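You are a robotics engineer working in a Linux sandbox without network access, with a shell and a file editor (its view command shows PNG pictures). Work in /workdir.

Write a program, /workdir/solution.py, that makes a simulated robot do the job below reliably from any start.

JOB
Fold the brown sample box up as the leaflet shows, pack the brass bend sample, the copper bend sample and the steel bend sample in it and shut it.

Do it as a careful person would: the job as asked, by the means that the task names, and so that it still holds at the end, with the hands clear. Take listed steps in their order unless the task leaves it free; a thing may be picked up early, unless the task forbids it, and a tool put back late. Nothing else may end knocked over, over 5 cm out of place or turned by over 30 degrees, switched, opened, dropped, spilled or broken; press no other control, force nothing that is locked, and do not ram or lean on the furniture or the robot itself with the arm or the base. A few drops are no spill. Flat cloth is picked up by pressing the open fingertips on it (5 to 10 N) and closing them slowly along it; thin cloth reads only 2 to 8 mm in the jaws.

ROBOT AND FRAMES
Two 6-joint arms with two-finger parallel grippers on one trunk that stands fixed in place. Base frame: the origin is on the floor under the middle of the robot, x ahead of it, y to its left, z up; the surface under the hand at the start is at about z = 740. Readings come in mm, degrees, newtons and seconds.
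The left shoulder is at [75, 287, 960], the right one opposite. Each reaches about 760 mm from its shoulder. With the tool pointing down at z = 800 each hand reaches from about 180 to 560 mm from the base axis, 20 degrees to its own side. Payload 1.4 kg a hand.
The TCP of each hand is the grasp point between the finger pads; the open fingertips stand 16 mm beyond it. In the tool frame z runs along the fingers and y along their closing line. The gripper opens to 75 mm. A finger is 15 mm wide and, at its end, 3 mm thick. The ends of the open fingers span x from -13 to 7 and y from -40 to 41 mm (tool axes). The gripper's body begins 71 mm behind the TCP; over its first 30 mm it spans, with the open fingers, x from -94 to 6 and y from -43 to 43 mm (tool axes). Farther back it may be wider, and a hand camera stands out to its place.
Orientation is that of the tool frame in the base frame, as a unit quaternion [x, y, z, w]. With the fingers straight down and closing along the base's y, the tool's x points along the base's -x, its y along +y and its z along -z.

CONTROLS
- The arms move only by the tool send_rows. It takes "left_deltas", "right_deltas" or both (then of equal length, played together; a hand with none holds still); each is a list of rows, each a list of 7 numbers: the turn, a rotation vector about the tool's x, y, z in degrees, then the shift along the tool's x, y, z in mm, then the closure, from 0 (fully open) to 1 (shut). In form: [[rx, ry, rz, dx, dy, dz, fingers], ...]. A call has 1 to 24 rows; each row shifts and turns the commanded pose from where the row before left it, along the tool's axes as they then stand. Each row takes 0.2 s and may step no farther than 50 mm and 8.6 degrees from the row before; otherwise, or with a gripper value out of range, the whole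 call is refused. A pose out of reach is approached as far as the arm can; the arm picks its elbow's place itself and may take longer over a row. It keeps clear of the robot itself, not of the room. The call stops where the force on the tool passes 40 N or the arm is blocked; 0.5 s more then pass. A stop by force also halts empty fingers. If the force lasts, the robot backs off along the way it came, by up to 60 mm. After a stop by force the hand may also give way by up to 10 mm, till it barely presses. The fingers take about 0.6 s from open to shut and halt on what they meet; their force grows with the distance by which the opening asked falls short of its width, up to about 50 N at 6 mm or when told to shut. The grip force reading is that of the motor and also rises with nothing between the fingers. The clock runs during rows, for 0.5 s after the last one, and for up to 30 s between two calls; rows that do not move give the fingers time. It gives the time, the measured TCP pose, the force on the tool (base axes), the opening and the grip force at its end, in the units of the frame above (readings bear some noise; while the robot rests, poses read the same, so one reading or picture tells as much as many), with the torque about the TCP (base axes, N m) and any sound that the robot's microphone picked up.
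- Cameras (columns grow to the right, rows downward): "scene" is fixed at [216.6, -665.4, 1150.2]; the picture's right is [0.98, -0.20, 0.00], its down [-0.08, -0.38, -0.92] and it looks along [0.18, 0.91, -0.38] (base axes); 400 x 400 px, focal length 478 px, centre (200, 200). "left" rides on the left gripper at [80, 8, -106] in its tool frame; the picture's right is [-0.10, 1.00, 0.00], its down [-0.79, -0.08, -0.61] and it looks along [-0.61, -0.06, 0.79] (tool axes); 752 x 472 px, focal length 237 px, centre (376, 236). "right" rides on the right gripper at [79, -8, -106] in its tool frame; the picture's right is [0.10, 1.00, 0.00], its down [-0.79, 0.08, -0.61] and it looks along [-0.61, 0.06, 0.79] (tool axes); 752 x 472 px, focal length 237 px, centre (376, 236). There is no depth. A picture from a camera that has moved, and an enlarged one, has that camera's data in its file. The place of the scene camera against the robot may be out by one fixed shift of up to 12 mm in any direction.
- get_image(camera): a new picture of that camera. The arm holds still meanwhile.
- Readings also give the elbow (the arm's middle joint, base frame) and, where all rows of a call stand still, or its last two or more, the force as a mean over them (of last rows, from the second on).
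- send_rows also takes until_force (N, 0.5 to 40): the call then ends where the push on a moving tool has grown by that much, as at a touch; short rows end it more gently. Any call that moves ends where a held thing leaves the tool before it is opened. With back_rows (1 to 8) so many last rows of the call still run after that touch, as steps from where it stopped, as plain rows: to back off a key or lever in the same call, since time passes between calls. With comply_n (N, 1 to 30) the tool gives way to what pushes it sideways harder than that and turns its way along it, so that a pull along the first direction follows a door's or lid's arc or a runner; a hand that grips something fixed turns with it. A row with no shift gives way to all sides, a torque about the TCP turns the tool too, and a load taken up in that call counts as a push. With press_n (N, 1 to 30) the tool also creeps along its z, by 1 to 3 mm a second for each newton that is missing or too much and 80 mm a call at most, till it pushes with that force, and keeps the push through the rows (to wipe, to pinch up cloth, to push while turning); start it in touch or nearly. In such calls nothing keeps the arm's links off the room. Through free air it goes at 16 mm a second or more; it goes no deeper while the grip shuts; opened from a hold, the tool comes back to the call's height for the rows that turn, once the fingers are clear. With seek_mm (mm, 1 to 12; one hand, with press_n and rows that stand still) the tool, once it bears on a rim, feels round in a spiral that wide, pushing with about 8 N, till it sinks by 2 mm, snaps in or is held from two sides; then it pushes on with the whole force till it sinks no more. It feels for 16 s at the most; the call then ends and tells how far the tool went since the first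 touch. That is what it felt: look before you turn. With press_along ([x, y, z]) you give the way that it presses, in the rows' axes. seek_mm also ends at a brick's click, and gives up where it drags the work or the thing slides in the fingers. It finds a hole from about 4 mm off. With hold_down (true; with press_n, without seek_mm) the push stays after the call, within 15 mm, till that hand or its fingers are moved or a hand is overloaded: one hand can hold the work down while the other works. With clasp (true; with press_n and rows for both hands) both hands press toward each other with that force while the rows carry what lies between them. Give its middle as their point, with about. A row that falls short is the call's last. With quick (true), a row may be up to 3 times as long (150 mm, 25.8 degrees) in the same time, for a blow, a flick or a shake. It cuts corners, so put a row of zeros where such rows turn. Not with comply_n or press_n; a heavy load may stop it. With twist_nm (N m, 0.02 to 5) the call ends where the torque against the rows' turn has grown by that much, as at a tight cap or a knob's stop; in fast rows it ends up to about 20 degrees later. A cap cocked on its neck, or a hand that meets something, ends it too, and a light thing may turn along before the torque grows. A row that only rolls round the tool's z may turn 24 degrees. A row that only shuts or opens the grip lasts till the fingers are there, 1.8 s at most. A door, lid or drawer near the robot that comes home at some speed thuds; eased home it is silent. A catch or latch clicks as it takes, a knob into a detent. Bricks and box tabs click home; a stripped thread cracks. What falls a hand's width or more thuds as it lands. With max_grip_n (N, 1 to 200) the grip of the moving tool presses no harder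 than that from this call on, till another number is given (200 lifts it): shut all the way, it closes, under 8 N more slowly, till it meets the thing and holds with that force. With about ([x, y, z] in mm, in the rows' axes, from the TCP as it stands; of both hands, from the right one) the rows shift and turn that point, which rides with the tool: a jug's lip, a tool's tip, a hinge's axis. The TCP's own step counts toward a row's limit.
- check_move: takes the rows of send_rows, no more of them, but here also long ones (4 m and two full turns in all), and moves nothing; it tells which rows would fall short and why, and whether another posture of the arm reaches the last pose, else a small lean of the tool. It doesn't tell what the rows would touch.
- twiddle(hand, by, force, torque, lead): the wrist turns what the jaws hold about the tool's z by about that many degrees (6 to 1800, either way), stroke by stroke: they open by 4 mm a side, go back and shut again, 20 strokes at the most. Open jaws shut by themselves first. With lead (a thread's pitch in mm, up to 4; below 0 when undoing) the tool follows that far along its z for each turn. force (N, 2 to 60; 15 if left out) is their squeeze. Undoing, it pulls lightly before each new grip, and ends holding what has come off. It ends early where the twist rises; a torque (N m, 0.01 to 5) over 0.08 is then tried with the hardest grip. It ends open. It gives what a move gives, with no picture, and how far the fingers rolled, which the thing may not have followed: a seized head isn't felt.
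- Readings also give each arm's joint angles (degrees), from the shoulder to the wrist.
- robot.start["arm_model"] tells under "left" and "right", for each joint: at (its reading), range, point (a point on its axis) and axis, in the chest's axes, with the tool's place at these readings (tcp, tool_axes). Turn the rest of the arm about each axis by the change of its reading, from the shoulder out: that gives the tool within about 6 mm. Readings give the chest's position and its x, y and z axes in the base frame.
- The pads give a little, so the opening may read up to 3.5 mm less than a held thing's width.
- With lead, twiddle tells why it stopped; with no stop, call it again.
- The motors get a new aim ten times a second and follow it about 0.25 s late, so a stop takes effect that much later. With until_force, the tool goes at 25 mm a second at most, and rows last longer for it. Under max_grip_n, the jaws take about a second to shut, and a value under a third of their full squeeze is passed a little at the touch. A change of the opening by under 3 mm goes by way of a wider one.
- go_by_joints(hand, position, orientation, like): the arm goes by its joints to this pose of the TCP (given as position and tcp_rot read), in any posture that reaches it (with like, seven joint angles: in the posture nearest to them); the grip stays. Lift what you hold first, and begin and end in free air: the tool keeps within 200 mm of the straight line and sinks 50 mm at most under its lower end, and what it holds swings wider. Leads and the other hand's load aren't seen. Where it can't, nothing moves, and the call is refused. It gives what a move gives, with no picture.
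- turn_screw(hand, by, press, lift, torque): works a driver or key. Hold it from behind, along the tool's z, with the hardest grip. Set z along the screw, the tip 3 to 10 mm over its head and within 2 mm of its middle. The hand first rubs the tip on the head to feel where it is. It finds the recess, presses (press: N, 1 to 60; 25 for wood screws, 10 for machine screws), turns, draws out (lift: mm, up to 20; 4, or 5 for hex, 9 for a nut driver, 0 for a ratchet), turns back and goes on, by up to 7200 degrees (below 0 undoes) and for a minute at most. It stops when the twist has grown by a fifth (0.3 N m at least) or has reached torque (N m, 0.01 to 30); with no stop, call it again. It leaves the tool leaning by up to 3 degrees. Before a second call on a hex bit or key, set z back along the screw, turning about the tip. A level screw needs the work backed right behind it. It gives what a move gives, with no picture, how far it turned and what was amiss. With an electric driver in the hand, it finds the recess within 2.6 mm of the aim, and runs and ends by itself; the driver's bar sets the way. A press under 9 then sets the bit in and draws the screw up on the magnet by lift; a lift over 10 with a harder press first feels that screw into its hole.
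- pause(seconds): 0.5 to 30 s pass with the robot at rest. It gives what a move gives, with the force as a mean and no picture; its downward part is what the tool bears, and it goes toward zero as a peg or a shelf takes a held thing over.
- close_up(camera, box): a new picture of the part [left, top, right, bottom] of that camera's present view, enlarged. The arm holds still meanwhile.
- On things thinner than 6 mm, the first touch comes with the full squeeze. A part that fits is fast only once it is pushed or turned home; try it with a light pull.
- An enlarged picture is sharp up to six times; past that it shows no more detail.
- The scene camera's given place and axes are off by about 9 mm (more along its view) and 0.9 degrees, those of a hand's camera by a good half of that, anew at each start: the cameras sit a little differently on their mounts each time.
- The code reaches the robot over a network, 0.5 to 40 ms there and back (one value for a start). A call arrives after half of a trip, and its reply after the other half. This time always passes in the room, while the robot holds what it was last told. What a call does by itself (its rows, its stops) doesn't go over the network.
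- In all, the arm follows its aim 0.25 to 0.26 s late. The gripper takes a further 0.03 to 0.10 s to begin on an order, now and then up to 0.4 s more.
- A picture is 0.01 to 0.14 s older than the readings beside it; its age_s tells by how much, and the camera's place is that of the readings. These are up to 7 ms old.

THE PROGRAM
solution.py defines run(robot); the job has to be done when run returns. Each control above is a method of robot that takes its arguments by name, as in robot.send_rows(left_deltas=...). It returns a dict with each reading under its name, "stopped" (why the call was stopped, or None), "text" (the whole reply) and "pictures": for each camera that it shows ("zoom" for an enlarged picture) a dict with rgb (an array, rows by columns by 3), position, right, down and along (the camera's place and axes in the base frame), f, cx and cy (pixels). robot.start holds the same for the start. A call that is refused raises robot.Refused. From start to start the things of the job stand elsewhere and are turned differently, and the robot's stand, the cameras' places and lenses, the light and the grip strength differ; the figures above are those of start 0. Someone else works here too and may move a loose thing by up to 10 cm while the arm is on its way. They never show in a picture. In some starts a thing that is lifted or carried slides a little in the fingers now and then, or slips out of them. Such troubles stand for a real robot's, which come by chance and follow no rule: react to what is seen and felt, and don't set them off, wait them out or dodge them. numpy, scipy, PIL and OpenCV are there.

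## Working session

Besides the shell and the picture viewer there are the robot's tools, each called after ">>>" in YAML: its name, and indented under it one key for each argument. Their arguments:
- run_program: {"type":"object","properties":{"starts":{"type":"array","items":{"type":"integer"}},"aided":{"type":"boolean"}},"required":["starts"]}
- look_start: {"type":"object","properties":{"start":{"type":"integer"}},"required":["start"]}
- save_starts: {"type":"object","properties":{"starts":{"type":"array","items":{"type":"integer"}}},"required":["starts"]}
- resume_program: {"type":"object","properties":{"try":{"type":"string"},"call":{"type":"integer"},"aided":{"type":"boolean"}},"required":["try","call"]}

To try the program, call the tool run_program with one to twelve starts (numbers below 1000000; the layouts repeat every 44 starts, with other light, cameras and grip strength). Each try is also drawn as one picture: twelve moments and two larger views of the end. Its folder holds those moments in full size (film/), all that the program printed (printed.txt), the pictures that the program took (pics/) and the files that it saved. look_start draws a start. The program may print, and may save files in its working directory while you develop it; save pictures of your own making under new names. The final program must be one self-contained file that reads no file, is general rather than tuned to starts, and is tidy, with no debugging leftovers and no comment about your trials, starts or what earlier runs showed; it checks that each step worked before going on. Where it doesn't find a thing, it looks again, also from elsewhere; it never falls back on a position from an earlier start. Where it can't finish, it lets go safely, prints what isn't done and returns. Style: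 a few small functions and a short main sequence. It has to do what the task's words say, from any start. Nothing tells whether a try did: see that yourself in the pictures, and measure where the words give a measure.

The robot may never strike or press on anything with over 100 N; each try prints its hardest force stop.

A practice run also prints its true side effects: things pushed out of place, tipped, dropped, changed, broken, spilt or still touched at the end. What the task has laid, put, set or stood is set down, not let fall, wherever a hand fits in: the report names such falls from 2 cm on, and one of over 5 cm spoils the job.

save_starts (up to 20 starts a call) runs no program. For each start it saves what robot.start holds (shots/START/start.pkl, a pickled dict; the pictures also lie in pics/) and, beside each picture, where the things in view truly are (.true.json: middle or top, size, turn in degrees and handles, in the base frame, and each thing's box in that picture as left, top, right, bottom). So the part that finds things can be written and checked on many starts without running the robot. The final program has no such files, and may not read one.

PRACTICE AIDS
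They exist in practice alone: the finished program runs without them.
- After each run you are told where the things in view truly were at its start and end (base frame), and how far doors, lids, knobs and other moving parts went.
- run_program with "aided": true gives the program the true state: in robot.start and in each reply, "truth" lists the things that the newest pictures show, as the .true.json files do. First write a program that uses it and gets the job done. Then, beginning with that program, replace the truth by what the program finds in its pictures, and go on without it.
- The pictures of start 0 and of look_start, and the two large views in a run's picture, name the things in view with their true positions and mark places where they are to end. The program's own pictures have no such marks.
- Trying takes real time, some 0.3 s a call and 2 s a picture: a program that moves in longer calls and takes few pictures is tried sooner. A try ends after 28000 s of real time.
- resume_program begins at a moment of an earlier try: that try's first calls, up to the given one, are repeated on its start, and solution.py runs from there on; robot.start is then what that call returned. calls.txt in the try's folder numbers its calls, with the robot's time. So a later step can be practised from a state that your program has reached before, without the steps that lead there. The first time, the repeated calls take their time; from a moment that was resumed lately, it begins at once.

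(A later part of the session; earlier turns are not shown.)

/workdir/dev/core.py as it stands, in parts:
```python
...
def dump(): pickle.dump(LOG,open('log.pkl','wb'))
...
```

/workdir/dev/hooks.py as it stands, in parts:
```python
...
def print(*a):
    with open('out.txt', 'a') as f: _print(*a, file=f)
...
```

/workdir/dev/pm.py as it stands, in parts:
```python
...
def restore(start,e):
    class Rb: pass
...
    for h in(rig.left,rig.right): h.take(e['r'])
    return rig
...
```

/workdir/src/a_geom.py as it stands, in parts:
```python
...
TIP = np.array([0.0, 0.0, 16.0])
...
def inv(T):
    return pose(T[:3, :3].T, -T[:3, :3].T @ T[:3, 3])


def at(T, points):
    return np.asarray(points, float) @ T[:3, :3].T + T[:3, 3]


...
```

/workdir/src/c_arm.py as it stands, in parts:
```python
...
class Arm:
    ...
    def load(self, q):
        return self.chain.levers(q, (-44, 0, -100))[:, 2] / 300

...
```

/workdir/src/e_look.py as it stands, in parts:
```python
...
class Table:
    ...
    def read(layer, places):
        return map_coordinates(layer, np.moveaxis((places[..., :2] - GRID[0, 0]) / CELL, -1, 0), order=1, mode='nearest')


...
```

```bash
cd /workdir && cat src/b_box.py && cat dev/ix.py dev/pm.py
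```

```text
# ---------------------------------------------------------------- the box

CARD = 3.0


def mirrored(outline):
    return [(-u, v) for u, v in reversed(outline)]


def whole(half):
    return half + mirrored(half)


def strip(u, v0, v1):
    return whole([(u, v0), (u, v1)])


SIDE = [(79, -80.6), (130.4, -80.6), (130.4, 80.6), (79, 80.6)]
FRONT_EAR = [(82.5, -140), (118.5, -140), (128.5, -120), (128.5, -80.6), (82.5, -80.6)]
BACK_EAR = [(82.5, 80.6), (128.5, 80.6), (128.5, 118.5), (118.5, 138.5), (82.5, 138.5)]
WING = [(74.6, 140), (80, 140.5), (90, 145), (100, 155), (110, 172), (118, 188), (118, 269), (74.6, 285)]
INNER = [(27, -190.5), (28, -193.5), (59, -193.5), (60, -190.5), (74, -190.5), (77, -142)]
SLOT = [(25.5, -80), (62, -80), (62, -75), (25.5, -75)]

# name: the panel it hangs on, a point of its crease, the way it points when flat, its outline
PANELS = {
    'base': (None, (0, 0), (0, 1), strip(79, -84.2, 84.2)),
    'near side': ('base', (-79, 0), (-1, 0), mirrored(SIDE)),
    'far side': ('base', (79, 0), (1, 0), SIDE),
    'near front ear': ('near side', (-105.5, -80.6), (0, -1), mirrored(FRONT_EAR)),
    'far front ear': ('far side', (105.5, -80.6), (0, -1), FRONT_EAR),
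    'near back ear': ('near side', (-105.5, 80.6), (0, 1), mirrored(BACK_EAR)),
    'far back ear': ('far side', (105.5, 80.6), (0, 1), BACK_EAR),
    'front wall': ('base', (0, -84.2), (0, -1), strip(80.5, -135.1, -84.2)),
    'wall top': ('front wall', (0, -135.1), (0, -1), strip(77, -142, -135.1)),
    'inner wall': ('wall top', (-18, -142), (0, -1), whole(INNER)),
    'back wall': ('base', (0, 84.2), (0, 1), strip(79, 84.2, 135.1)),
    'lid': ('back wall', (0, 135.1), (0, 1), strip(74.6, 135.1, 293.4)),
    'near wing': ('lid', (-74.6, 228), (-1, 0), mirrored(WING)),
    'far wing': ('lid', (74.6, 228), (1, 0), WING),
    'tuck': ('lid', (0, 293.4), (0, 1), whole([(70, 293.4), (58.5, 335)])),
}
NAMES = list(PANELS)


def panel_map():
    """Which panel lies at each quarter mm of the flat blank, counted from 1."""
    labels = np.zeros((2200, 1120), np.uint8)
    shapes = [(k + 1, panel[3]) for k, panel in enumerate(PANELS.values())]
    for label, outline in shapes + [(0, SLOT), (0, mirrored(SLOT))]:
        cv2.fillPoly(labels, [np.round((np.array(outline) + (140, 200)) * 4).astype(np.int32)], label)
    return labels


def rim_points(step=5.0):
    """Points on both faces along all edges: place, direction of the edge, panel."""
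    rows = []
    shapes = [(k, panel[3]) for k, panel in enumerate(PANELS.values())]
    for k, outline in shapes + [(0, SLOT), (0, mirrored(SLOT))]:
        for a, b in zip(np.array(outline, float), np.roll(outline, -1, 0)):
            length = np.linalg.norm(b - a)
            count = int((length - 2) / step)
            for t in (np.arange(count) + 0.5) / max(count, 1):
                rows += [[*(a + t * (b - a)), z, *(b - a) / length, 0, k] for z in (0, CARD)]
    rows = np.array(rows)
    return rows[:, :3], rows[:, 3:6], rows[:, 6].astype(int)


LABELS = panel_map()
RIM, RIM_WAY, RIM_PANEL = rim_points()


def crease(name):
    """A point on a panel's crease and the axis that folds it up, on the flat blank."""
    _, (u, v), (du, dv), _ = PANELS[name]
    return vec(u, v, CARD / 2), vec(dv, -du, 0)


def folded(angles):
    """The pose of each panel in the box frame."""
    poses = [np.eye(4)]
    for name, angle in zip(NAMES[1:], angles[1:]):
        point, axis = crease(name)
        R = rotv(axis * math.radians(angle))
        poses.append(poses[NAMES.index(PANELS[name][0])] @ pose(R, point - R @ point))
    return np.array(poses)


def carries(name, other):
    return other is not None and (other == name or carries(name, PANELS[other][0]))


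CARRIES = np.array([[carries(a, b) for b in NAMES] for a in NAMES])


def box_frame(place):
    return pose(rot(z=place[2]), [place[0], place[1], TABLE])


# ---------------------------------------------------------------- pictures

class Picture:
    """A camera picture, its colours evened out by the green of the table."""

    def __init__(self, data):
        self.f, self.centre = data['f'], vec(data['cx'], data['cy']) - 0.5
        self.given = axes_pose([data['right'], data['down'], data['along']], data['position'])
        rgb = cv2.GaussianBlur(data['rgb'].astype(np.float32), (0, 0), 0.7) + 1
        table = rgb[(rgb[..., 1] > 1.12 * rgb[..., 0]) & (rgb[..., 1] > rgb[..., 2]) & (rgb[..., 1] > 60)]
        if len(table) > 2000:
            rgb *= (vec(0.76, 1, 0.86) / np.median(table / table[:, 1:2], 0)).astype(np.float32)
        self.rgb = rgb
        red, green, blue = np.moveaxis(rgb, 2, 0)
        self.card = (red > 1.08 * green) & (red < 1.5 * green) & (blue < 0.87 * green) & (blue > 0.52 * green) & (red > 40)
        self.table = (red < 0.9 * green) & (blue < green) & (green > 32)
        self.white = self.metal('steel') & (green > 100)
        self.redness = red - green

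    def metal(self, name):
        red, green, blue = np.moveaxis(self.rgb, 2, 0)
        yellowish = blue < 1.24 * green - 0.5 * red
        return {'brass': yellowish & (blue < 0.58 * green) & (red > 30), 'copper': ~yellowish & (red > 1.45 * green) & (red > 45),
                'steel': (blue > 0.93 * green) & (red > 0.87 * green) & (red < 1.12 * green) & (green > 30)}[name]

    def pixels(self, points):
        return self.centre + self.f * points[..., :2] / np.maximum(points[..., 2:], 1e-3)

    def rays(self, pixels):
        return np.concatenate([(pixels - self.centre) / self.f, np.ones_like(pixels[..., :1])], -1)

    def read(self, layer, pixels, order=0):
        return map_coordinates(layer, [pixels[..., 1], pixels[..., 0]], order=order)

    def from_above(self, view, layer, grid, height=0.0):
        """A layer of the picture, laid onto a level grid of places; 0 where the camera doesn't see them well."""
        points = at(inv(view), np.insert(grid, 2, TABLE + height, -1))
        seen = (points[..., 2] > 30) & (np.linalg.norm(points, axis=-1) < 2.4 * (view[2, 3] - TABLE))
        return self.read(layer.astype(np.float32), self.pixels(points), 1) * seen


def covered(poses, rays):
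    """Which rays from the camera meet a panel; the panels' poses are in the camera's frame."""
    hit = np.zeros(len(rays), bool)
    for k, T in enumerate(poses):
        eye, ways = inv(T)[:3, 3], rays @ T[:3, :3]
        for z in (0, CARD / 2, CARD):
            depth = (z - eye[2]) / (ways[:, 2] + 1e-12)
            cell = np.clip((eye[:2] + depth[:, None] * ways[:, :2] + (140.1, 200.1)) * 4, 0, (1119, 2199)).astype(int)
            hit |= (depth > 0) & (LABELS[cell[:, 1], cell[:, 0]] == k + 1)
    return hit


def rim_in(poses, which):
    T = poses[RIM_PANEL[which]]
    return np.einsum('nij,nj->ni', T[:, :3, :3], RIM[which]) + T[:, :3, 3]


def silhouette(picture, poses, panels):
    """The rim points of these panels that bound the box in a picture, their pixels and outward normals."""
    which = np.nonzero(panels[RIM_PANEL])[0]
    points = rim_in(poses, which)
    pixels = picture.pixels(points)
    way = picture.pixels(points + np.einsum('nij,nj->ni', poses[RIM_PANEL[which], :3, :3], RIM_WAY[which])) - pixels
    normals = way[:, ::-1] * (1, -1) / (np.linalg.norm(way, axis=1)[:, None] + 1e-9)
    inside = (points[:, 2] > 30) & (pixels > 4).all(1) & (pixels < np.array(picture.card.shape[::-1]) - 5).all(1)
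    which, pixels, normals = which[inside], pixels[inside], normals[inside]
    step = normals * (0.35 * picture.f / points[inside, 2:])
    ahead, behind = (covered(poses, picture.rays(pixels + way * step)) for way in (1, -1))
    normals[ahead] *= -1
    keep = (ahead != behind) & ~covered(poses, picture.rays(pixels + 4.5 * normals))
    return which[keep], pixels[keep], normals[keep]


def find_edges(picture, pixels, normals, reach):
    """How far along each normal the nearest edge from card to table lies, or nan."""
    offsets = np.arange(-reach - 3, reach + 3.1, 0.5)
    line = pixels[:, None] + normals[:, None] * offsets[:, None]
    card, table = (picture.read(layer.view(np.uint8), line) > 0 for layer in (picture.card, picture.table))
    redness = picture.read(picture.redness, line, 1)
    fall = redness[:, 3:-9] + redness[:, 4:-8] - redness[:, 8:-4] - redness[:, 9:-3]
    score = fall * ((card[:, :-12] | card[:, 2:-10]) & (table[:, 12:] | table[:, 10:-2]))
    best = (score * (1 - 0.4 * abs(offsets[6:-6]) / reach)).argmax(1).clip(2, fall.shape[1] - 3)
    near = best[:, None] + np.arange(-2, 3)
    best = np.take_along_axis(near, np.take_along_axis(fall, near, 1).argmax(1)[:, None], 1)[:, 0].clip(1, fall.shape[1] - 2)
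    before, peak, after = (fall[np.arange(len(best)), best + k] for k in (-1, 0, 1))
    shift = np.clip(0.5 * (after - before) / np.maximum(2 * peak - before - after, 1e-3), -1, 1)
    return np.where(score.max(1, initial=0) > 15, offsets[6:-6][best] + 0.5 * shift, np.nan)
# ix.py RUN t0 t1 -> indices of pictures in that time
import sys; exec(open('/workdir/dev/pm.py').read().split("if __name__")[0])
start,L=load(sys.argv[1]); P=[e for e in L if 'pic' in e]
print(' '.join('%d:%s%.0f'%(n,e['opt']['camera'][0],e['r']['clock']) for n,e in enumerate(P) if float(sys.argv[2])<=e['r']['clock']<=float(sys.argv[3])))
# usage: pm.py RUN [indices] [cols] [overlay]  -> /tmp/m.png
import sys,glob,pickle
for f in sorted(glob.glob('/workdir/src/[a-d]_*.py')): exec(open(f).read())
sys.path.insert(0,'/workdir/dev'); from mont import mont
def load(tag):
    d=sorted(glob.glob('/workdir/runs/'+('' if tag=='-' else tag)+'*'))[-1]
    D=pickle.load(open(d+'/log.pkl','rb')); return D['start'],D['log']
def pic(e):
    p=dict(e['pic']); p['rgb']=cv2.imdecode(p['rgb'],1); return p
def restore(start,e):
    class Rb: pass
    Rb.start=start; rig=Rig(Rb); keep=np.r_[:54,len(e['state'])-18:len(e['state'])]; rig.state[:]=e['state'][keep]
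    if 'cov' in e: rig.cov=e['cov'].astype(float)[np.ix_(keep,keep)]
    for h in(rig.left,rig.right): h.take(e['r'])
    return rig
def overlay(rig,eye,P,im,k=2):
    im=cv2.resize(im,None,fx=k,fy=k,interpolation=cv2.INTER_CUBIC)
    poses=seen_from(eye,rig.state)@folded(rig.state[ANGLES])
    for T,pn in zip(poses,PANELS.values()):
        X=at(T,np.c_[np.array(pn[3],float),np.full(len(pn[3]),1.5)])
        if (X[:,2]>10).all(): cv2.polylines(im,[np.round((P.pixels(X)+.5)*k*8).astype(np.int32)],True,(255,0,255),1,cv2.LINE_AA,3)
    return im
if __name__=='__main__':
    start,L=load(sys.argv[1]); I=[i for i,e in enumerate(L) if 'pic' in e]; a=sys.argv[2:]
    N=list(range(len(I)))
    if a and a[0]: N=[N[i] for i in eval('np.r_['+a[0]+']') if -len(N)<=i<len(N)]
    cols=int(a[1]) if len(a)>1 else 3; ims=[]
    for n in N:
        e=L[I[n]]; p=pic(e); im=p['rgb']
        if len(a)>2 and e['opt']['camera']!='scene':
            nx=dict(e); nx['state']=L[min(I[n]+1,len(L)-1)]['state']; rig=restore(start,nx); im=overlay(rig,getattr(rig,e['opt']['camera']),Picture(p),im)
        ims.append(im)
    mont(ims,cols=cols,w=1500//cols,labels=['%d %s %.0f'%(n,L[I[n]]['opt']['camera'],L[I[n]]['r']['clock']) for n in N])
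```

```bash
cd /workdir && cat src/d_rig.py src/h_lid.py
```

```text
# ---------------------------------------------------------------- the robot and what it knows

PLACE, ANGLES = np.arange(54, 57), np.arange(57, 57 + len(NAMES))
PLAY = np.r_[21:27, 48:54]
FIRST_GUESS = np.r_[ARM_ERROR, ARM_ERROR, 400, 120, 15, np.zeros(len(NAMES))]
FIRST_DOUBT = np.r_[ARM_DOUBT, ARM_DOUBT, 15, 15, 4, [0.1] * len(NAMES)]


class Rig:
    """The robot, with one joint estimate of its own errors and of the box's place and folds."""

    def __init__(self, robot):
        self.robot = robot
        self.state, self.cov = FIRST_GUESS.copy(), np.diag(FIRST_DOUBT ** 2)
        self.left = Arm(robot.start, 'left', np.arange(27), self.state)
        self.right = Arm(robot.start, 'right', np.arange(27, 54), self.state)
        self.table, self.samples, self.packed, self.carried = None, {}, set(), None
        self.clicks, self.mishaps, self.locked = 0, 0, False

    @property
    def box(self):
        return box_frame(self.state[PLACE])

    def angle(self, name):
        return self.state[ANGLES[NAMES.index(name)]]

    def forget(self, slots, value, doubt):
        self.state[slots] = value
        self.cov[slots, :] = self.cov[:, slots] = 0
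        self.cov[slots, slots] = np.square(doubt)

    def expect(self, name, angle, doubt):
        self.forget(ANGLES[NAMES.index(name)], angle, doubt)

    def loosen(self, mm, degrees):
        self.cov[PLACE, PLACE] += np.square([mm, mm, degrees])

    def tool(self, *arguments):
        """A tool pose given in the box frame."""
        return self.box @ tool_pose(*arguments)

    def where(self, arm):
        return at(inv(self.box) @ arm.pose, arm.point)

    def picture(self, arm):
        return Picture(self.robot.get_image(camera=arm.name)['pictures'][arm.name])

    def send(self, orders, **options):
        """Sends lists of (pose, opening) to the arms, after asking whether they can follow."""
        first, count = 0, max(len(rows) for rows in orders.values())
        while first < count:
            call, ends, last = {}, {}, min(count, first + 24)
            for arm, rows in orders.items():
                T, deltas = arm.ordered, []
                for k in range(first, last):
                    target, opening = rows[min(k, len(rows) - 1)]
                    step = inv(T) @ target
                    turn, shift = logr(step[:3, :3]), step[:3, 3]
                    part = 1 / max(1, np.linalg.norm(turn) / math.radians(8.5), np.linalg.norm(shift) / 49)
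                    deltas.append(np.r_[np.degrees(turn * part), shift * part, np.clip(1 - opening / 75, 0, 1)].tolist())
                    T = T @ pose(rotv(turn * part), shift * part)
                call[arm.name + '_deltas'], ends[arm] = deltas, T
            verdict = self.robot.check_move(**call)['text']
            if 'short' in verdict:
                raise Trouble(verdict[:200])
            reply = self.robot.send_rows(**call, **options)
            stop = reply['stopped'] or ('a pose is out of reach' if 'out of reach' in reply['text'] else None)
            self.clicks += str(reply.get('heard')).count('click')
            for arm in (self.left, self.right):
                arm.take(reply)
                arm.ordered = arm.reading if stop else ends.get(arm, arm.ordered)
            if not stop:
                first = last
            elif 'left the tool' in stop:
                first, count = first + int(re.search(r'row (\d+)', stop).group(1)) - 1, count + 2
                for arm in {self.left, self.right} - set(orders):
                    self.send({arm: [(arm.order(), arm.opening)] * 3})
            else:
                for arm in orders if 'out of reach' in reply['text'] else ():
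                    self.stay(arm.name, reply)
                raise Trouble(stop)

    def stay(self, hand, reply):
        """Orders the pose that a hand is in; after a call that fell short, its last order is unknown."""
        with contextlib.suppress(self.robot.Refused):
            self.robot.go_by_joints(hand=hand, position=reply[hand + '_position'], orientation=reply[hand + '_tcp_rot'],
                                    like=reply[hand + '_joint angles'])

    def play(self, paths, hold=0, **options):
        """Moves arms along paths. A step is a pose, or a pose with new push, point or opening."""
        orders = {arm: [] for arm in paths}
        try:
            for arm, rows in orders.items():
                for step in paths[arm]:
                    goal, changes = step if isinstance(step, tuple) else (step, {})
                    vars(arm).update(changes)
                    arm.head_for(goal)
                    rows.append((arm.order(), arm.opening))
                rows += rows[-1:] * hold
            self.send(orders, **options)
        except Trouble:
            for arm in paths:
                arm.relax()
            raise

    def go(self, arm, goal, mm=30, degrees=7, hold=0, **options):
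        self.play({arm: between(arm.goal, goal, mm, degrees)}, hold, **options)

    def fly(self, arm, goal, hold=0, **options):
        """Goes to a pose through free air, by the joints, and no lower than on the straight line."""
        line = between(arm.goal, goal, 32, 6.5)
        joints = np.linspace(arm.aim, arm.solve(goal, EASY)[0], len(line) + 1)[1:-1]
        path = [raised(T, max(0, (at(straight, TIP) - at(T, TIP))[2])) for T, straight in zip(map(arm.real, joints), line)]
        self.play({arm: path + [goal]}, hold, **options)

    def ramp(self, arm, goals, force):
        """A path on which the push changes evenly to a force given in the box frame."""
        change = self.box[:3, :3] @ force - arm.push
        return [(goal, dict(push=arm.push + change * (k + 1) / len(goals))) for k, goal in enumerate(goals)]

    def press(self, arm, force, goal=None, mm=3, rows=4, hold=1):
        goals = between(arm.goal, arm.goal if goal is None else goal, mm, 3, arm.point, rows)
        self.play({arm: self.ramp(arm, goals, force)}, hold)

    def settle(self, arm, tolerance=1.0, tries=2):
        """Takes up what friction has left between the tool and its goal."""
        for _ in range(tries):
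            if np.linalg.norm(at(arm.pose, arm.point) - at(arm.goal, arm.point)) < tolerance:
                return
            miss = arm.aim - arm.q
            off = abs(miss) > math.radians(0.08)
            short = off & (miss * arm.lead > 0)
            arm.bias = np.clip(arm.bias + 0.8 * miss * short, -0.02, 0.02)
            arm.lead = np.where(off & ~short, np.sign(miss), arm.lead)
            self.send({arm: [(arm.order(), arm.opening)] * 2})

    def land(self, arm, goal, force):
        """Sets the tool down by position and only then builds up a push, which would drive it aside in the air."""
        self.go(arm, raised(goal, 9), mm=20, hold=2)
        self.settle(arm, 1.5)
        self.go(arm, raised(goal, -5), mm=3.5, hold=1)
        self.press(arm, force, goal, rows=5)

    def feel(self, arm, goal):
        """How much higher than a pose the tool really meets what lies under it."""
        self.go(arm, raised(goal, 10), mm=15, hold=2)
        self.settle(arm, 1.5)
        self.go(arm, raised(goal, -9), mm=3, hold=2)
        return (at(arm.pose, arm.point) - at(goal, arm.point))[2]

    def lift(self, arm, height):
        if arm.push.any():
            self.press(arm, np.zeros(3), hold=0)
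        self.go(arm, raised(arm.goal, height), mm=15)

    def back_out(self, arm, length):
        """Draws the fingers back along their length."""
        if arm.push.any():
            self.press(arm, np.zeros(3), hold=0)
        self.go(arm, arm.goal @ pose(np.eye(3), (0, 0, -length)), mm=15)


# ---------------------------------------------------------------- seeing the box

def seen_from(eye, state):
    return inv(eye.view(state[eye.slots])) @ box_frame(state[PLACE])


def edge_slopes(rig, eye, picture, which, normals):
    """How far each rim point moves along its normal with each number of the state."""
    view = seen_from(eye, rig.state)
    poses = view @ folded(rig.state[ANGLES])
    points = rim_in(poses, which)
    pull = np.c_[normals, -(normals * points[:, :2]).sum(1) / points[:, 2]] * picture.f / points[:, 2:]
    slopes = np.zeros((len(which), len(rig.state)))
    for slot in np.r_[eye.slots, PLACE]:
        nudged = rig.state.copy()
        nudged[slot] += 0.01
        slopes[:, slot] = ((at(seen_from(eye, nudged) @ inv(view), points) - points) * pull).sum(1) / 0.01
    for k, name in enumerate(NAMES[1:], 1):
        point, axis = crease(name)
        swing = np.cross(poses[k, :3, :3] @ axis, points - at(poses[k], point))
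        slopes[:, ANGLES[k]] = np.radians((swing * pull).sum(1)) * CARRIES[k, RIM_PANEL[which]]
    return slopes


def best_angle(rig, eye, picture, panels, low, likely, high):
    """The fold of some panels at which most of the box's outline lies on edges in the picture."""
    view, angles = seen_from(eye, rig.state), rig.state[ANGLES]
    tried, scores = np.arange(low, high + 1, 1.5), []
    for angle in tried:
        angles[panels] = angle
        _, pixels, normals = silhouette(picture, view @ folded(angles), CARRIES[panels].any(0))
        offsets = find_edges(picture, pixels, normals, 3)
        on_table = picture.read(picture.table.view(np.uint8), pixels - 3 * normals)
        scores.append(np.nansum(1 / (1 + offsets ** 2)) - 0.5 * on_table.sum() - 0.04 * abs(angle - likely))
    return tried[np.argmax(scores)]


def fit_box(rig, eye, picture, ranges=None, place=None):
    """Fits the whole estimate to a picture, setting out from a place of the box if one is given.

    ranges gives the least, likely and most of uncertain folds, by a name or by the names of folds that go alike.
    Returns the number of outline points that then lie on an edge, and of those that miss.
    """
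    ranges = [([NAMES.index(name) for name in np.atleast_1d(names)], limits) for names, limits in (ranges or {}).items()]
    rig.forget(PLAY, 0, ARM_DOUBT[-1])
    for unsure, (_, likely, _) in ranges:
        rig.forget(ANGLES[unsure], likely, 8)
    prior, firmness = rig.state.copy(), np.linalg.inv(rig.cov)
    panels = ~CARRIES[[k for unsure, _ in ranges for k in unsure]].any(0)
    if place is not None:
        rig.state[PLACE] = place
    for reach in (12, 8, 5, 3, 2) if place is None else (20, 12, 8, 5, 3, 2):
        if reach == 3:
            for unsure, limits in ranges:
                prior[ANGLES[unsure]] = rig.state[ANGLES[unsure]] = best_angle(rig, eye, picture, unsure, *limits)
            panels[:] = True
        which, pixels, normals = silhouette(picture, seen_from(eye, rig.state) @ folded(rig.state[ANGLES]), panels)
        offsets = find_edges(picture, pixels, normals, reach)
        found = np.isfinite(offsets)
        slopes, change = edge_slopes(rig, eye, picture, which[found], normals[found]), np.zeros(len(prior))
        for _ in range(4):
            misses = offsets[found] - slopes @ change
            weighed = slopes.T / (1 + (misses / (0.3 + reach / 6)) ** 2) / 1.2 ** 2
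            total = firmness + weighed @ slopes
            change += np.linalg.solve(total, weighed @ misses - firmness @ (rig.state + change - prior))
        rig.state += change
    rig.cov = np.linalg.inv(total)
    rig.forget(PLAY, 0, ARM_DOUBT[-1])
    astray = picture.read(picture.table.view(np.uint8), pixels - 3 * normals) | picture.read(picture.card.view(np.uint8), pixels + 3 * normals)
    return int((abs(misses) < 1.2).sum()), int((astray[~found] > 0).sum())


def search_box(rig, eye, picture, shifts, turns):
    """The place, among shifts and turns of the present one, at which the outline fits the picture best."""
    view, place = inv(eye.view(rig.state[eye.slots])), rig.state[PLACE]
    poses = folded(rig.state[ANGLES])
    grid = np.mgrid[-150:151:14, -210:351:14, 3:4].reshape(3, -1).T.astype(float)
    cells = np.clip((grid[:, :2] + (140, 200)) * 4, 0, (1119, 2199)).astype(int)
    labels = LABELS[cells[:, 1], cells[:, 0]].astype(int)
    T = poses[labels[labels > 0] - 1]
    points = np.einsum('nij,nj->ni', T[:, :3, :3], grid[labels > 0]) + T[:, :3, 3]
    worth = cv2.GaussianBlur(picture.card - picture.table.astype(np.float32), (0, 0), 2)
    offsets = np.array([(x, y, 0) for x in shifts[0] for y in shifts[1]], float)
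    scores = [picture.read(worth, picture.pixels(at(view, at(box_frame(place + (0, 0, turn)), points) + offsets[:, None]))).sum(1)
              for turn in turns]
    turn, offset = np.unravel_index(np.argmax(scores), np.shape(scores))
    return place + offsets[offset] + (0, 0, turns[turn])


def find_fingertips(brightest, guesses):
    """The pixels of both open fingertips in the brightest of several pictures, where only the fingers are dark."""
    tips = []
    for corner in guesses.astype(int) - (30, 25):
        patch = cv2.resize(brightest[corner[1]:corner[1] + 60, corner[0]:corner[0] + 60], None, fx=5, fy=5, interpolation=cv2.INTER_CUBIC)
        level = (np.percentile(patch[-40:], 15) + np.percentile(patch[:100], 30)) / 2
        for _ in range(2):
            labels = cv2.connectedComponents((patch < level).astype(np.uint8))[1]
            rows, columns = np.nonzero(labels == np.bincount(labels[-1], minlength=2)[1:].argmax() + 1)
            top = rows.min()
            column = int(round(columns[rows < top + 8].mean()))
            level = (np.median(patch[top + 25:top + 35, column - 3:column + 4])
                     + np.median(patch[max(0, top - 25):max(1, top - 12), column - 10:column + 11])) / 2
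        tips.append(corner + vec(column + 0.5, top) / 5 - 0.5)
    return np.array(tips)


def fit_fingertips(rig, arm, picture):
    """Finds how the hand's camera sits, from where it shows the fingertips."""
    def expected(state):
        return picture.pixels(at(inv(arm.lens(state[arm.slots])), FINGERTIPS)).ravel()

    misses = find_fingertips(arm.brightest, expected(rig.state).reshape(2, 2)).ravel() - expected(rig.state)
    slopes = np.array([expected(rig.state + nudge) - expected(rig.state) for nudge in np.eye(len(rig.state)) * 0.01]).T / 0.01
    gain = rig.cov @ slopes.T @ np.linalg.inv(slopes @ rig.cov @ slopes.T + np.eye(4) * 0.4 ** 2)
    rig.state += gain @ misses
    rig.cov -= gain @ slopes @ rig.cov


# ---------------------------------------------------------------- shutting

def crease_lid(rig):
    """Bends the wings square, and the tuck less far, so that it will press on the front wall and hold the lid shut."""
    for name, enough, most in (('far wing', 85, 182), ('near wing', 85, 182), ('tuck', 45, 110)):
        bend(rig, name, enough, most, FOR_FLAPS)


def lift_lid(rig, arm):
    """Lifts the lid by its tuck, so that it stays far enough off the table to get a finger under it."""
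    tuck = rig.angle('tuck')

    def step(angle):
        angles, lid = np.zeros(len(NAMES)), min(angle, 9)
        angles[[NAMES.index(name) for name in ('back wall', 'lid', 'tuck')]] = angle, lid, tuck - angle / 4
        return rig.tool(at(folded(angles)[-1], (0, 293.4 + 20, 1.5)), 0, 90 - tuck - 0.75 * angle - lid, -10)

    arm.opening, arm.point = 35, TIP
    back = pose(np.eye(3), (0, 0, -45))
    rig.fly(arm, raised(step(0) @ back, 30))
    rig.play({arm: [step(0) @ back] + between(step(0) @ back, step(0), mm=12)}, 1)
    set_opening(rig, arm, 0, max_grip_n=20)
    rig.play({arm: [step(angle) for angle in np.linspace(0, 60, 16)[1:]]}, 1)
    rep(rig, arm, 'lifted')
    rig.play({arm: [step(angle) for angle in np.linspace(60, 20, 9)[1:]]})
    rep(rig, arm, 'lowered')
    set_opening(rig, arm, 40)
    rig.go(arm, arm.goal @ back, mm=15)
    rep(rig, arm, 'free')


LID_CREASE = vec(0, 84.2, 52.4)


def turned(angle):
    """The way a panel points that has swung up from the lid's side by an angle."""
    return vec(0, cos(angle), sin(angle))


def lid_step(rig, angle, reach=80, gap=0, push=None):
    """A fingertip behind the lid, which has turned by an angle in all; opened, the other one stands by the crease."""
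    centre, radius = (vec(0, 84.2, 1.5), reach + 51) if angle < 90 else (LID_CREASE, reach)
    point = vec(0, -gap / 2 - 1.2, 16)
    goal = rig.tool(centre + radius * turned(angle) - 2 * turned(angle + 90), 0, np.interp(angle, [40, 90, 145, 190], [52, 35, 35, -10]), -15, point)
    if push is None:
        return goal, dict(point=point, opening=gap, push=rig.box[:3, :3] @ turned(angle + 90) * min(1, angle / 60) * 230 / radius)
    force, lever = push
    return goal, dict(point=point + (0, reach - lever, 0), opening=gap, push=rig.box[:3, :3] @ force)


def tuck_step(rig, v, z, force=0, roll=-22):
    """The shut fingers before the tuck, their upright face toward its edge."""
    return rig.tool((0, v, z), 0, roll, -10), dict(push=rig.box[:3, :3] @ vec(0, force, 0))


def look_at_lid(rig):
    """Measures the two folds of the lid; once both have been bent, they spring back alike."""
    rig.left.opening, rig.left.point = 75, TIP
    rig.loosen(4, 2)
    ranges = {('back wall', 'lid'): (25, 75, 94)} if rig.angle('lid') > 20 else {'back wall': (0, rig.angle('back wall'), 60)}
    look(rig, rig.left, rig.left.leaned(rig.tool((-10, 200, 235), 0, 0, -15)), ranges)
    rep(rig, rig.left, 'lid %.0f %.0f' % (rig.angle('back wall'), rig.angle('lid')))


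def shut_lid(rig, arm, helper):
    """Swings the back wall up and the lid over, while the helper holds the tray down by its front wall."""
    helper.opening, helper.point = 0, TIP
    goal = rig.tool((0, -80, 55), 0, -45, -10)
    rig.fly(helper, raised(goal, 30), max_grip_n=30)
    rig.land(helper, goal, (0, 3, -13))
    look_at_lid(rig)
    arm.opening = 0
    start = rig.angle('back wall') - 8
    if rig.angle('lid') > 20:
        way = [(angle, 80) for angle in np.linspace(58, 90, 7)]
    else:
        way = [(start, reach) for reach in (215, 195, 175, 155)]
        way += [(angle, np.interp(angle, [50, 90], [138, 80])) for angle in np.linspace(start, 90, 13)]
    rig.fly(arm, raised(lid_step(rig, *way[0])[0], 70))
    rig.go(arm, lid_step(rig, *way[0])[0], mm=15)
    rig.play({arm: [lid_step(rig, *place) for place in way]})
    rep(rig, arm, 'up')
    for name in ('back wall', 'lid'):
        rig.expect(name, 50, 8)
    rig.play({arm: [lid_step(rig, angle, 78, np.interp(angle, [100, 140], [0, 69])) for angle in np.linspace(90, 150, 15)[1:]]}, 1)
    rep(rig, arm, 'over')
    rig.play({arm: [lid_step(rig, 150, 78, 69, ((0, -1, -force), 190 / force)) for force in np.linspace(3, 6, 4)]}, 1)
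    rep(rig, arm, 'palm')
    guide_tuck(rig, arm, helper)


def guide_tuck(rig, arm, helper):
    """Brings the lid down, while the helper's upright finger bends the tuck in behind the front wall."""
    rig.lift(helper, 8)
    rig.go(helper, tuck_step(rig, -122, 68, roll=-45)[0])
    rig.go(helper, tuck_step(rig, -112, 74)[0], hold=1)
    rep(rig, helper, 'before'); peek(rig)
    way = [(150 + 3 * t, -112 + 39 * t, 74 - 6 * t, np.clip(9 * t - 2.5, 0, 5.5)) for t in np.linspace(0, 1, 11)[1:]]
    way += [(153 + 15 * t, -73, max(61, 68 - 20 * t), 5.5 - 1.5 * t) for t in np.linspace(0, 1, 11)[1:]]
    for part in np.split(np.array(way), 4):
        rig.play({arm: [lid_step(rig, angle, 78, 69, ((0, -1 - 0.5 * force, -6 - force), (190 + 37 * force) / (6 + force))) for angle, _, _, force in part],
                  helper: [tuck_step(rig, *row[1:]) for row in part]}, 1)
        rep(rig, helper, 'down')
    peek(rig)
    rig.play({arm: [lid_step(rig, 168 + 13 * t, 78, 69, ((0, 3 * t - 3, -10 - 5 * t), 36 + 24 * t)) for t in np.linspace(0, 1, 9)[1:]],
              helper: [tuck_step(rig, -73 - 25 * t, 61 + 6 * t, max(0, 4 - 16 * t)) for t in np.linspace(0, 1, 9)[1:]]}, 1)
    rep(rig, arm, 'pressed'); peek(rig)
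    rig.back_out(helper, 50)
    rig.go(helper, tuck_step(rig, -190, 110)[0])
    rig.lift(arm, 60)
    rep(rig, arm, 'free')
    park(rig, arm)


def shut_box(rig):
    left, right = rig.left, rig.right
    for _ in range(6):
        look_at_lid(rig)
        if rig.angle('back wall') + rig.angle('lid') > 172:
            return
        if arrange(rig, FOR_LID):
            continue
        look_at_front(rig)
        if rig.angle('back wall') > 13:
            shut_lid(rig, left, right)
        else:
            grip_front(rig)
            rig.press(right, (0, 0, -6))
            rig.loosen(3, 2)
            look(rig, left, rig.tool((-30, 250, 110)))
            lift_lid(rig, left)
            let_go(rig, right)
            rig.expect('back wall', 20, 8)
    raise Trouble('the lid does not stay shut')
```

```bash
cd /workdir && python3 dev/ix.py 077_start13 595 675; python3 dev/ix.py 077_start10 520 640;  python3 dev/ix.py 077_start18 440 820
```

```text
63:l603 64:l616 65:l618 66:l632 67:l646 68:l660
54:r528 55:l552 56:l554 57:l554 58:r569 59:l594 60:l595 61:l595 62:r610
47:l455 48:l458 49:l458 50:l463 51:l465 52:l465 53:r480 54:l504 55:l506 56:l506 57:r522 58:l545 59:l547 60:l547 61:r562 62:l586 63:l588 64:l588 65:r601 66:l632 67:l645 68:l647 69:l650 70:l650 71:l653 72:l655 73:l655 74:r669 75:l693 76:l695 77:l695 78:r710 79:l734 80:l736 81:l736 82:r751 83:l774 84:l776 85:l776 86:r790
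```

```bash
cd /workdir && python3 dev/pm.py 077_start13 "63,65,66,67,68" 3 ov && cp /tmp/m.png /tmp/a.png; python3 dev/pm.py 077_start10 "57,61" 2 ov && cp /tmp/m.png /tmp/b.png; python3 dev/pm.py 077_start18 "56,60,64,73,77,81" 3 ov; grep -n "sees\|ear" runs/077_start18/out.txt | head -40;  grep -n "sees\|ear" runs/077_start10/out.txt | head -20
```

```text
15:320 near side 0 g66/13N:0 g63/6N:37 -> 13 (seen 11) [400 142   6]
32:413 sees ear -1 l 34,-18,80 F-4,2,1 g75/0 NS=71 NFE=-1 NBE=-1
36:431 sees side 86 l 45,63,0 F-1,-0,-12 g42/0 
37:442 ear r 68,-40,42 F6,4,-1 g0/14 FFE=166
44:458 sees ear 88 l 35,-17,82 F-4,2,-0 g74/0 FS=73 FFE=85
45:465 sees ear 0 l -37,-22,80 F3,-3,0 g74/0 
47:480 sees side 82 l -51,64,0 F1,0,-15 g42/0 
48:490 ear r -61,-36,41 F-0,2,-2 g0/0 NFE=155
49:506 sees ear 0 l -34,-21,81 F3,-2,-0 g74/0 NS=71 NFE=79
51:522 sees side 82 l -53,66,-0 F0,-1,-15 g42/0 
52:532 ear r -50,-28,47 F-2,-0,-2 g0/10 NFE=141
53:547 sees ear 0 l -32,-20,85 F3,-3,1 g74/0 NS=71 NFE=61
55:562 sees side 82 l -51,66,0 F1,0,-14 g41/0 NS=83
56:572 ear r -60,-34,41 F0,-1,-1 g0/12 NFE=79
57:588 sees ear 0 l -34,-19,84 F2,-2,-1 g74/0 NS=71 NFE=55
59:601 sees side 82 l -52,66,0 F1,1,-15 g41/0 NS=82
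60:611 ear r -66,-39,35 F1,0,-1 g0/20 NFE=73
61:fold_front_ears: the near front ear does not stay in
62:   at 623 fold_front_ears:1414 [383. 150.   3.] NS=71 NFE=54
66:650 sees ear 86 l 33,-18,84 F-3,3,-0 g74/0 
67:655 sees ear 16 l -35,-18,86 F2,-2,0 g74/0 
69:669 sees side 82 l -53,63,0 F2,0,-15 g41/0 
70:679 ear r -64,-37,34 F-1,1,-0 g0/10 NFE=156
71:695 sees ear 0 l -31,-20,87 F3,-2,0 g74/0 NS=71 NFE=80
73:710 sees side 76 l -52,64,0 F0,0,-15 g42/0 
74:720 ear r -68,-39,35 F-0,0,-2 g0/0 NFE=159
75:736 sees ear 0 l -31,-18,84 F3,-2,-0 g74/0 NS=71 NFE=85
77:751 sees side 82 l -53,67,0 F1,1,-16 g42/0 
78:760 ear r -67,-40,33 F-1,1,-2 g0/10 NFE=158
79:776 sees ear 0 l -33,-19,84 F5,-2,-0 g74/0 NS=71 NFE=87
81:790 sees side 82 l -54,66,0 F1,0,-16 g42/0 
82:800 ear r -67,-39,32 F-2,0,-2 g0/10 NFE=157
83:fold_front_ears: the near front ear does not stay in
84:   at 811 fold_front_ears:1414 [393. 151.   4.] NS=71 NFE=89
86:839 sees ear 85 l 35,-18,87 F-4,2,0 g75/0 
91:844 sees ear 0 l -35,-19,85 F3,-4,-1 g75/0 
93:859 sees side 76 l -53,62,0 F1,1,-13 g42/1 
94:869 ear r -67,-40,35 F-2,0,-1 g0/19 NFE=158
99:884 sees ear 0 l -35,-15,89 F3,-3,1 g74/0 NS=71 NFE=90
101:902 sees side 74 l -52,64,-0 F1,-0,-17 g42/0 
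15:363 near side 0 g66/13N:0 g59/0N:11 -> 11 (seen 10) [394 140   3]
16:382 near side 11 g64/10N:12 g59/10N:47 -> 18 (seen 17) [395 140   3]
21:472 sees ear -1 l 32,-17,79 F-3,2,1 g75/0 NS=71 NFE=-1 NBE=-1
23:486 sees side 81 l 47,61,3 F1,-1,-13 g42/1 
24:497 ear r 67,-41,39 F5,4,-1 g0/8 FFE=161
25:512 sees ear 0 l 28,-17,81 F-1,-1,1 g74/0 FS=73 FFE=82
27:528 sees side 81 l 48,58,3 F-1,-2,-14 g42/0 
28:538 ear r 67,-40,39 F6,4,-1 g0/14 FFE=161
29:554 sees ear 32 l 28,-15,77 F-2,1,2 g74/0 FS=73 FFE=87
31:569 sees side 79 l 49,61,2 F0,-2,-14 g42/0 
32:580 ear r 68,-40,40 F4,3,-1 g0/12 FFE=161
33:595 sees ear 0 l 22,-14,71 F0,-1,2 g74/0 FS=73 FFE=89
35:610 sees side 78 l 50,58,3 F-1,-2,-14 g41/0 FS=75
36:621 ear r 71,-42,39 F4,3,-1 g0/6 FFE=162
37:fold_front_ears: the far front ear does not stay in
38:   at 633 fold_front_ears:1414 [413. 142.  -1.] FS=73 FFE=91
40:660 sees ear 97 l 33,-17,80 F-3,0,0 g75/0 
41:665 sees ear -1 l -34,-19,83 F4,-2,0 g75/0 
43:681 sees side 77 l -48,63,3 F4,-2,-19 g42/0 
44:691 ear r -69,-39,32 F1,3,-1 g0/10 NFE=163
```

View /tmp/a.png

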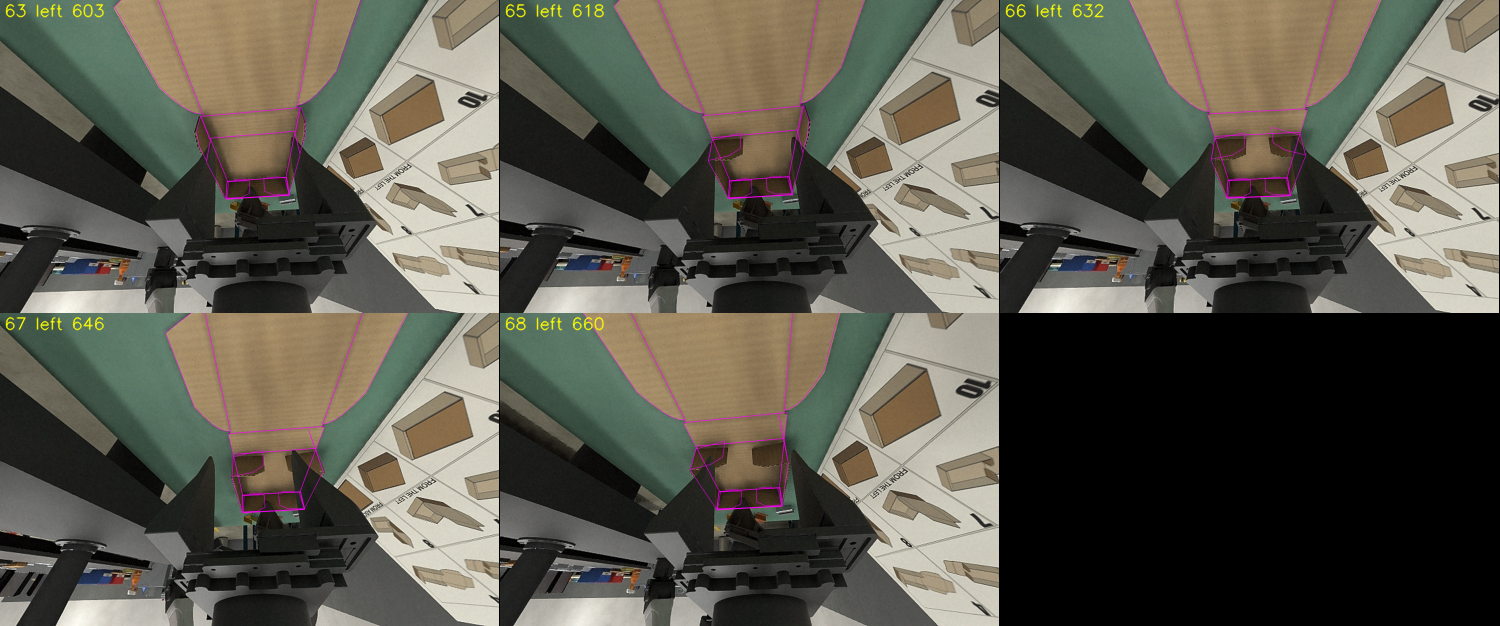

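View /tmp/m.png

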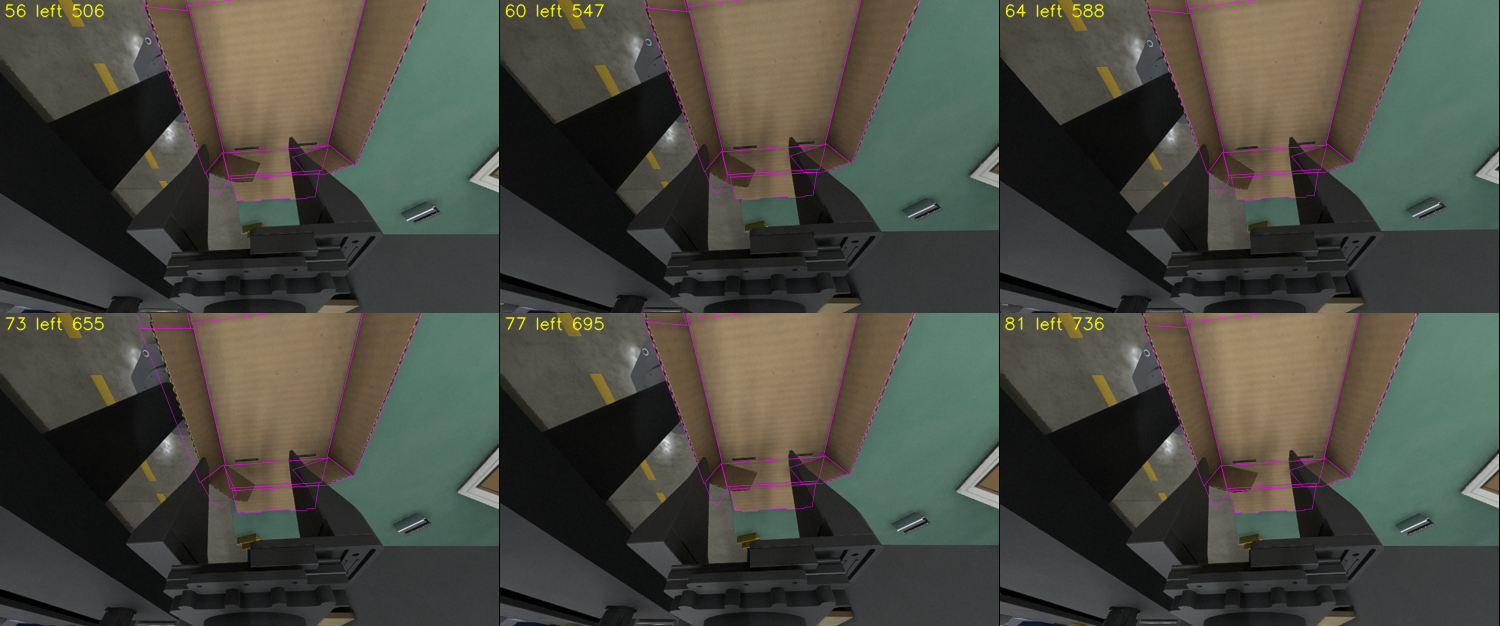

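```bash
cd /workdir && cat > dev/ears.py <<'EOF'
import sys; exec(open('/workdir/dev/pm.py').read().split("if __name__")[0])
out=[]
for d in sorted(glob.glob('/workdir/runs/07[2-7]_*')):
    try: start,L=load(d.split('/')[-1])
    except Exception as e: continue
    D=pickle.load(open(d+'/log.pkl','rb')); start,L=D['start'],D['log']
    n=-1; prev=None
    for i,e in enumerate(L):
        if 'pic' not in e: continue
        n+=1
        if e['opt']['camera']!='left' or i+1>=len(L): continue
        t=e['true']
        if min(t.get('near side',0),t.get('far side',0))<55: continue
        rig=restore(start,e); w=at(inv(rig.box)@e['arms']['left']['goal'],TIP)
        ear=None
        if t.get('front wall',0)<10 and abs(w[2]-85)<6 and abs(abs(w[0])-34)<8 and abs(w[1]+20)<8 and 'pic' in L[i-1]: ear=('near' if w[0]<0 else 'far')+' front ear'; ears=[ear]
        elif t.get('front wall',0)>80 and abs(w[2]-110)<4 and 150<w[1]<210: ears=['near back ear','far back ear']
        else: continue
        out.append(dict(run=d.split('/')[-1],n=n,e=e,after=L[i+1]['state'],start={k:v for k,v in start.items() if k not in('pictures','truth')}|{'pictures':{c:{a:b for a,b in p.items() if a!='rgb'}|{'rgb':np.zeros((2,2,3),np.uint8)} for c,p in start['pictures'].items()}},ears=ears,w=w))
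pickle.dump(out,open('/tmp/ears.pkl','wb')); print(len(out))
EOF
python3 dev/ears.py; nproc; cat src/c_arm.py | sed -n 1,147p
```

```text
383
2


# ---------------------------------------------------------------- the arms

JOINTS = [0, 1, 3, 4, 5, 6]
EASY = np.radians([0, 40, 90, 40, 90, 0])
STIFFNESS = vec(80, 80, 80, 10, 10, 10) * 1000
# An arm's errors: joint offsets, sag, shift and tilt of its base, shift and turn of its camera, play.
ARM_ERROR = np.r_[np.zeros(6), -0.4, -0.1, -2, -2.5, np.zeros(17)]
ARM_DOUBT = np.r_[1, 1.5, 1.5, 2.5, 2, 3, 0.5, 0.5, 0.7, 1, 10, 5, 6, 0.5, 1, 5, 5, 5, 0.6, 0.6, 0.6, [0.12] * 6]
FINGERTIPS = np.array([[6, -39.4, 16], [6, 39.4, 16]])


class Chain:
    """The kinematics of an arm as its motors read it."""

    def __init__(self, model, chest):
        self.zero, self.limits = (np.radians(np.array(model[key])[JOINTS]) for key in ('at', 'range'))
        self.points = np.array(model['point'])[JOINTS] + chest
        self.axes = np.array(model['axis'])[JOINTS]
        self.axes /= np.linalg.norm(self.axes, axis=1)[:, None]
        self.tool = axes_pose(model['tool_axes'], np.array(model['tcp']) + chest)

    def links(self, q):
        """The tool's pose, and a point and the axis of each joint."""
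        R, shift, points, axes = np.eye(3), np.zeros(3), [], []
        for point, axis, angle in zip(self.points, self.axes, q - self.zero):
            points.append(R @ point + shift)
            axes.append(R @ axis)
            R = R @ rotv(axis * angle)
            shift = points[-1] - R @ point
        return pose(R, shift) @ self.tool, np.array(points), np.array(axes)

    def forward(self, q):
        return self.links(q)[0]

    def levers(self, q, point):
        """How a point of the tool moves with each joint."""
        T, points, axes = self.links(q)
        return np.cross(axes, at(T, point) - points)

    def inverse(self, goal, q):
        """Joint angles for a pose, and by how much they miss it."""
        for _ in range(40):
            T, points, axes = self.links(q)
            miss = np.r_[goal[:3, 3] - T[:3, 3], 200 * logr(goal[:3, :3] @ T[:3, :3].T)]
            if miss @ miss < 0.01:
                break
            J = np.vstack([np.cross(axes, T[:3, 3] - points).T, 200 * axes.T])
            step = np.linalg.solve(J.T @ J + 25 * np.eye(6), J.T @ miss)
            q = np.clip(q + step * min(1, 0.4 / abs(step).max()), *self.limits.T)
        return q, np.linalg.norm(miss)


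class Arm:
    """An arm with soft joints: where it really is, and what to order so that it goes and pushes as wanted."""

    def __init__(self, start, name, slots, state):
        self.name, self.slots, self.state = name, slots, state
        self.chain = Chain(start['arm_model'][name], vec(0, 0, 960))
        self.take(start)
        self.mount = inv(self.reading) @ Picture(start['pictures'][name]).given
        self.ordered, self.opening, self.point, self.brightest = self.reading, 75.0, TIP, 0
        self.calibrated = False
        self.relax()

    def relax(self):
        """Drops all aims and pushes."""
        self.aim, self.goal = self.q, self.pose
        self.lead, self.bias, self.push, self.twist = np.zeros(6), np.zeros(6), np.zeros(3), np.zeros(3)

    def take(self, reply):
        name = self.name
        self.reading = pose(Rotation.from_quat(reply[name + '_tcp_rot']).as_matrix(), reply[name + '_position'])
        self.q = self.chain.inverse(self.reading, np.radians(np.array(reply[name + '_joint angles'])[JOINTS]))[0]
        self.gap, self.grip = reply[name + '_finger_gap'], reply[name + '_gripper_force']

    def load(self, q):
        return self.chain.levers(q, (-44, 0, -100))[:, 2] / 300

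    def real(self, q, error=None):
        error = self.state[self.slots] if error is None else error
        T = self.chain.forward(q + np.radians(error[:6] + error[21:] + np.r_[0, error[6:10], 0] * self.load(q)))
        base, R = self.chain.points[0], rot(*error[13:15])
        return pose(R, base + error[10:13] - R @ base) @ T

    @property
    def pose(self):
        return self.real(self.q)

    def lens(self, error):
        return self.mount @ pose(rot(*error[18:21]), error[15:18])

    def view(self, error, q=None):
        return self.real(self.q if q is None else q, error) @ self.lens(error)

    def solve(self, goal, q):
        for _ in range(2):
            q, miss = self.chain.inverse(goal @ inv(self.real(q)) @ self.chain.forward(q), q)
        return q, miss

    def order(self):
        """The pose to order: ahead of the aim by the joints' friction and by what the push and the twist need."""
        load = abs(self.load(self.aim))
        friction = np.radians([0.22, 0.35 + 0.6 * load[1], 0.45 + 0.25 * load[2], 0.65, 0.6, 0.6])
        levers = self.chain.levers(self.aim, self.point)
        strain = (levers @ self.push + self.chain.links(self.aim)[2] @ self.twist) / STIFFNESS
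        q = self.aim + self.lead * friction + self.bias + strain / max(1, np.linalg.norm(strain @ levers) / 104)
        return self.chain.forward(np.clip(q, self.chain.limits[:, 0] + 0.02, self.chain.limits[:, 1] - 0.02))

    def head_for(self, goal):
        q, miss = self.solve(goal, self.aim)
        if miss > 8:
            raise OutOfReach(f'the {self.name} hand cannot reach')
        self.lead = np.clip(self.lead + (q - self.aim) / math.radians(0.25), -1, 1)
        self.aim, self.goal = q, goal

    def easy(self, goal, gap=75):
        """Whether a pose lies well within the joints' ranges and clear of the robot's stand."""
        camera, *parts = at(goal, [self.mount[:3, 3], (0, gap / 2, 16), (0, -gap / 2, 16), (-94, 43, -71), (-94, -43, -71),
                                   (0, 43, -71), (0, -43, -71), (-44, 0, -220)])
        if (camera[0] < 218 and camera[2] < 893) or min(part[0] for part in parts) < 192:
            return False
        q, miss = self.solve(goal, EASY)
        q = np.degrees(q)
        return miss < 1 and q[2] > 35 and abs(q[3]) < 80 and abs(q[5]) < 110

    def bearing(self, place):
        x, y = place[:2] - self.chain.points[0, :2]
        return math.degrees(math.atan2(y, x))

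    def distance(self, places):
        return np.linalg.norm(places[..., :2] - self.chain.points[0, :2], axis=-1)

    def toward(self, place, distance):
        """The spot at a distance from the arm's base in the direction of a place."""
        return self.chain.points[0, :2] + distance * vec(cos(self.bearing(place)), sin(self.bearing(place)))

    def leaned(self, goal, gap=75):
        """The pose, leaned about the fingertips as far as is needed to reach it."""
        tip = at(goal, TIP)
        axis = np.cross(tip - self.chain.points[0], [0, 0, 1])
        for angle in np.radians([*range(0, 76, 5), -5, -10, -15, -20]):
            R = rotv(axis / np.linalg.norm(axis) * angle) @ goal[:3, :3]
            if self.easy(pose(R, tip - R @ TIP), gap):
                return pose(R, tip - R @ TIP)
        raise OutOfReach(f'the {self.name} hand cannot reach')
```

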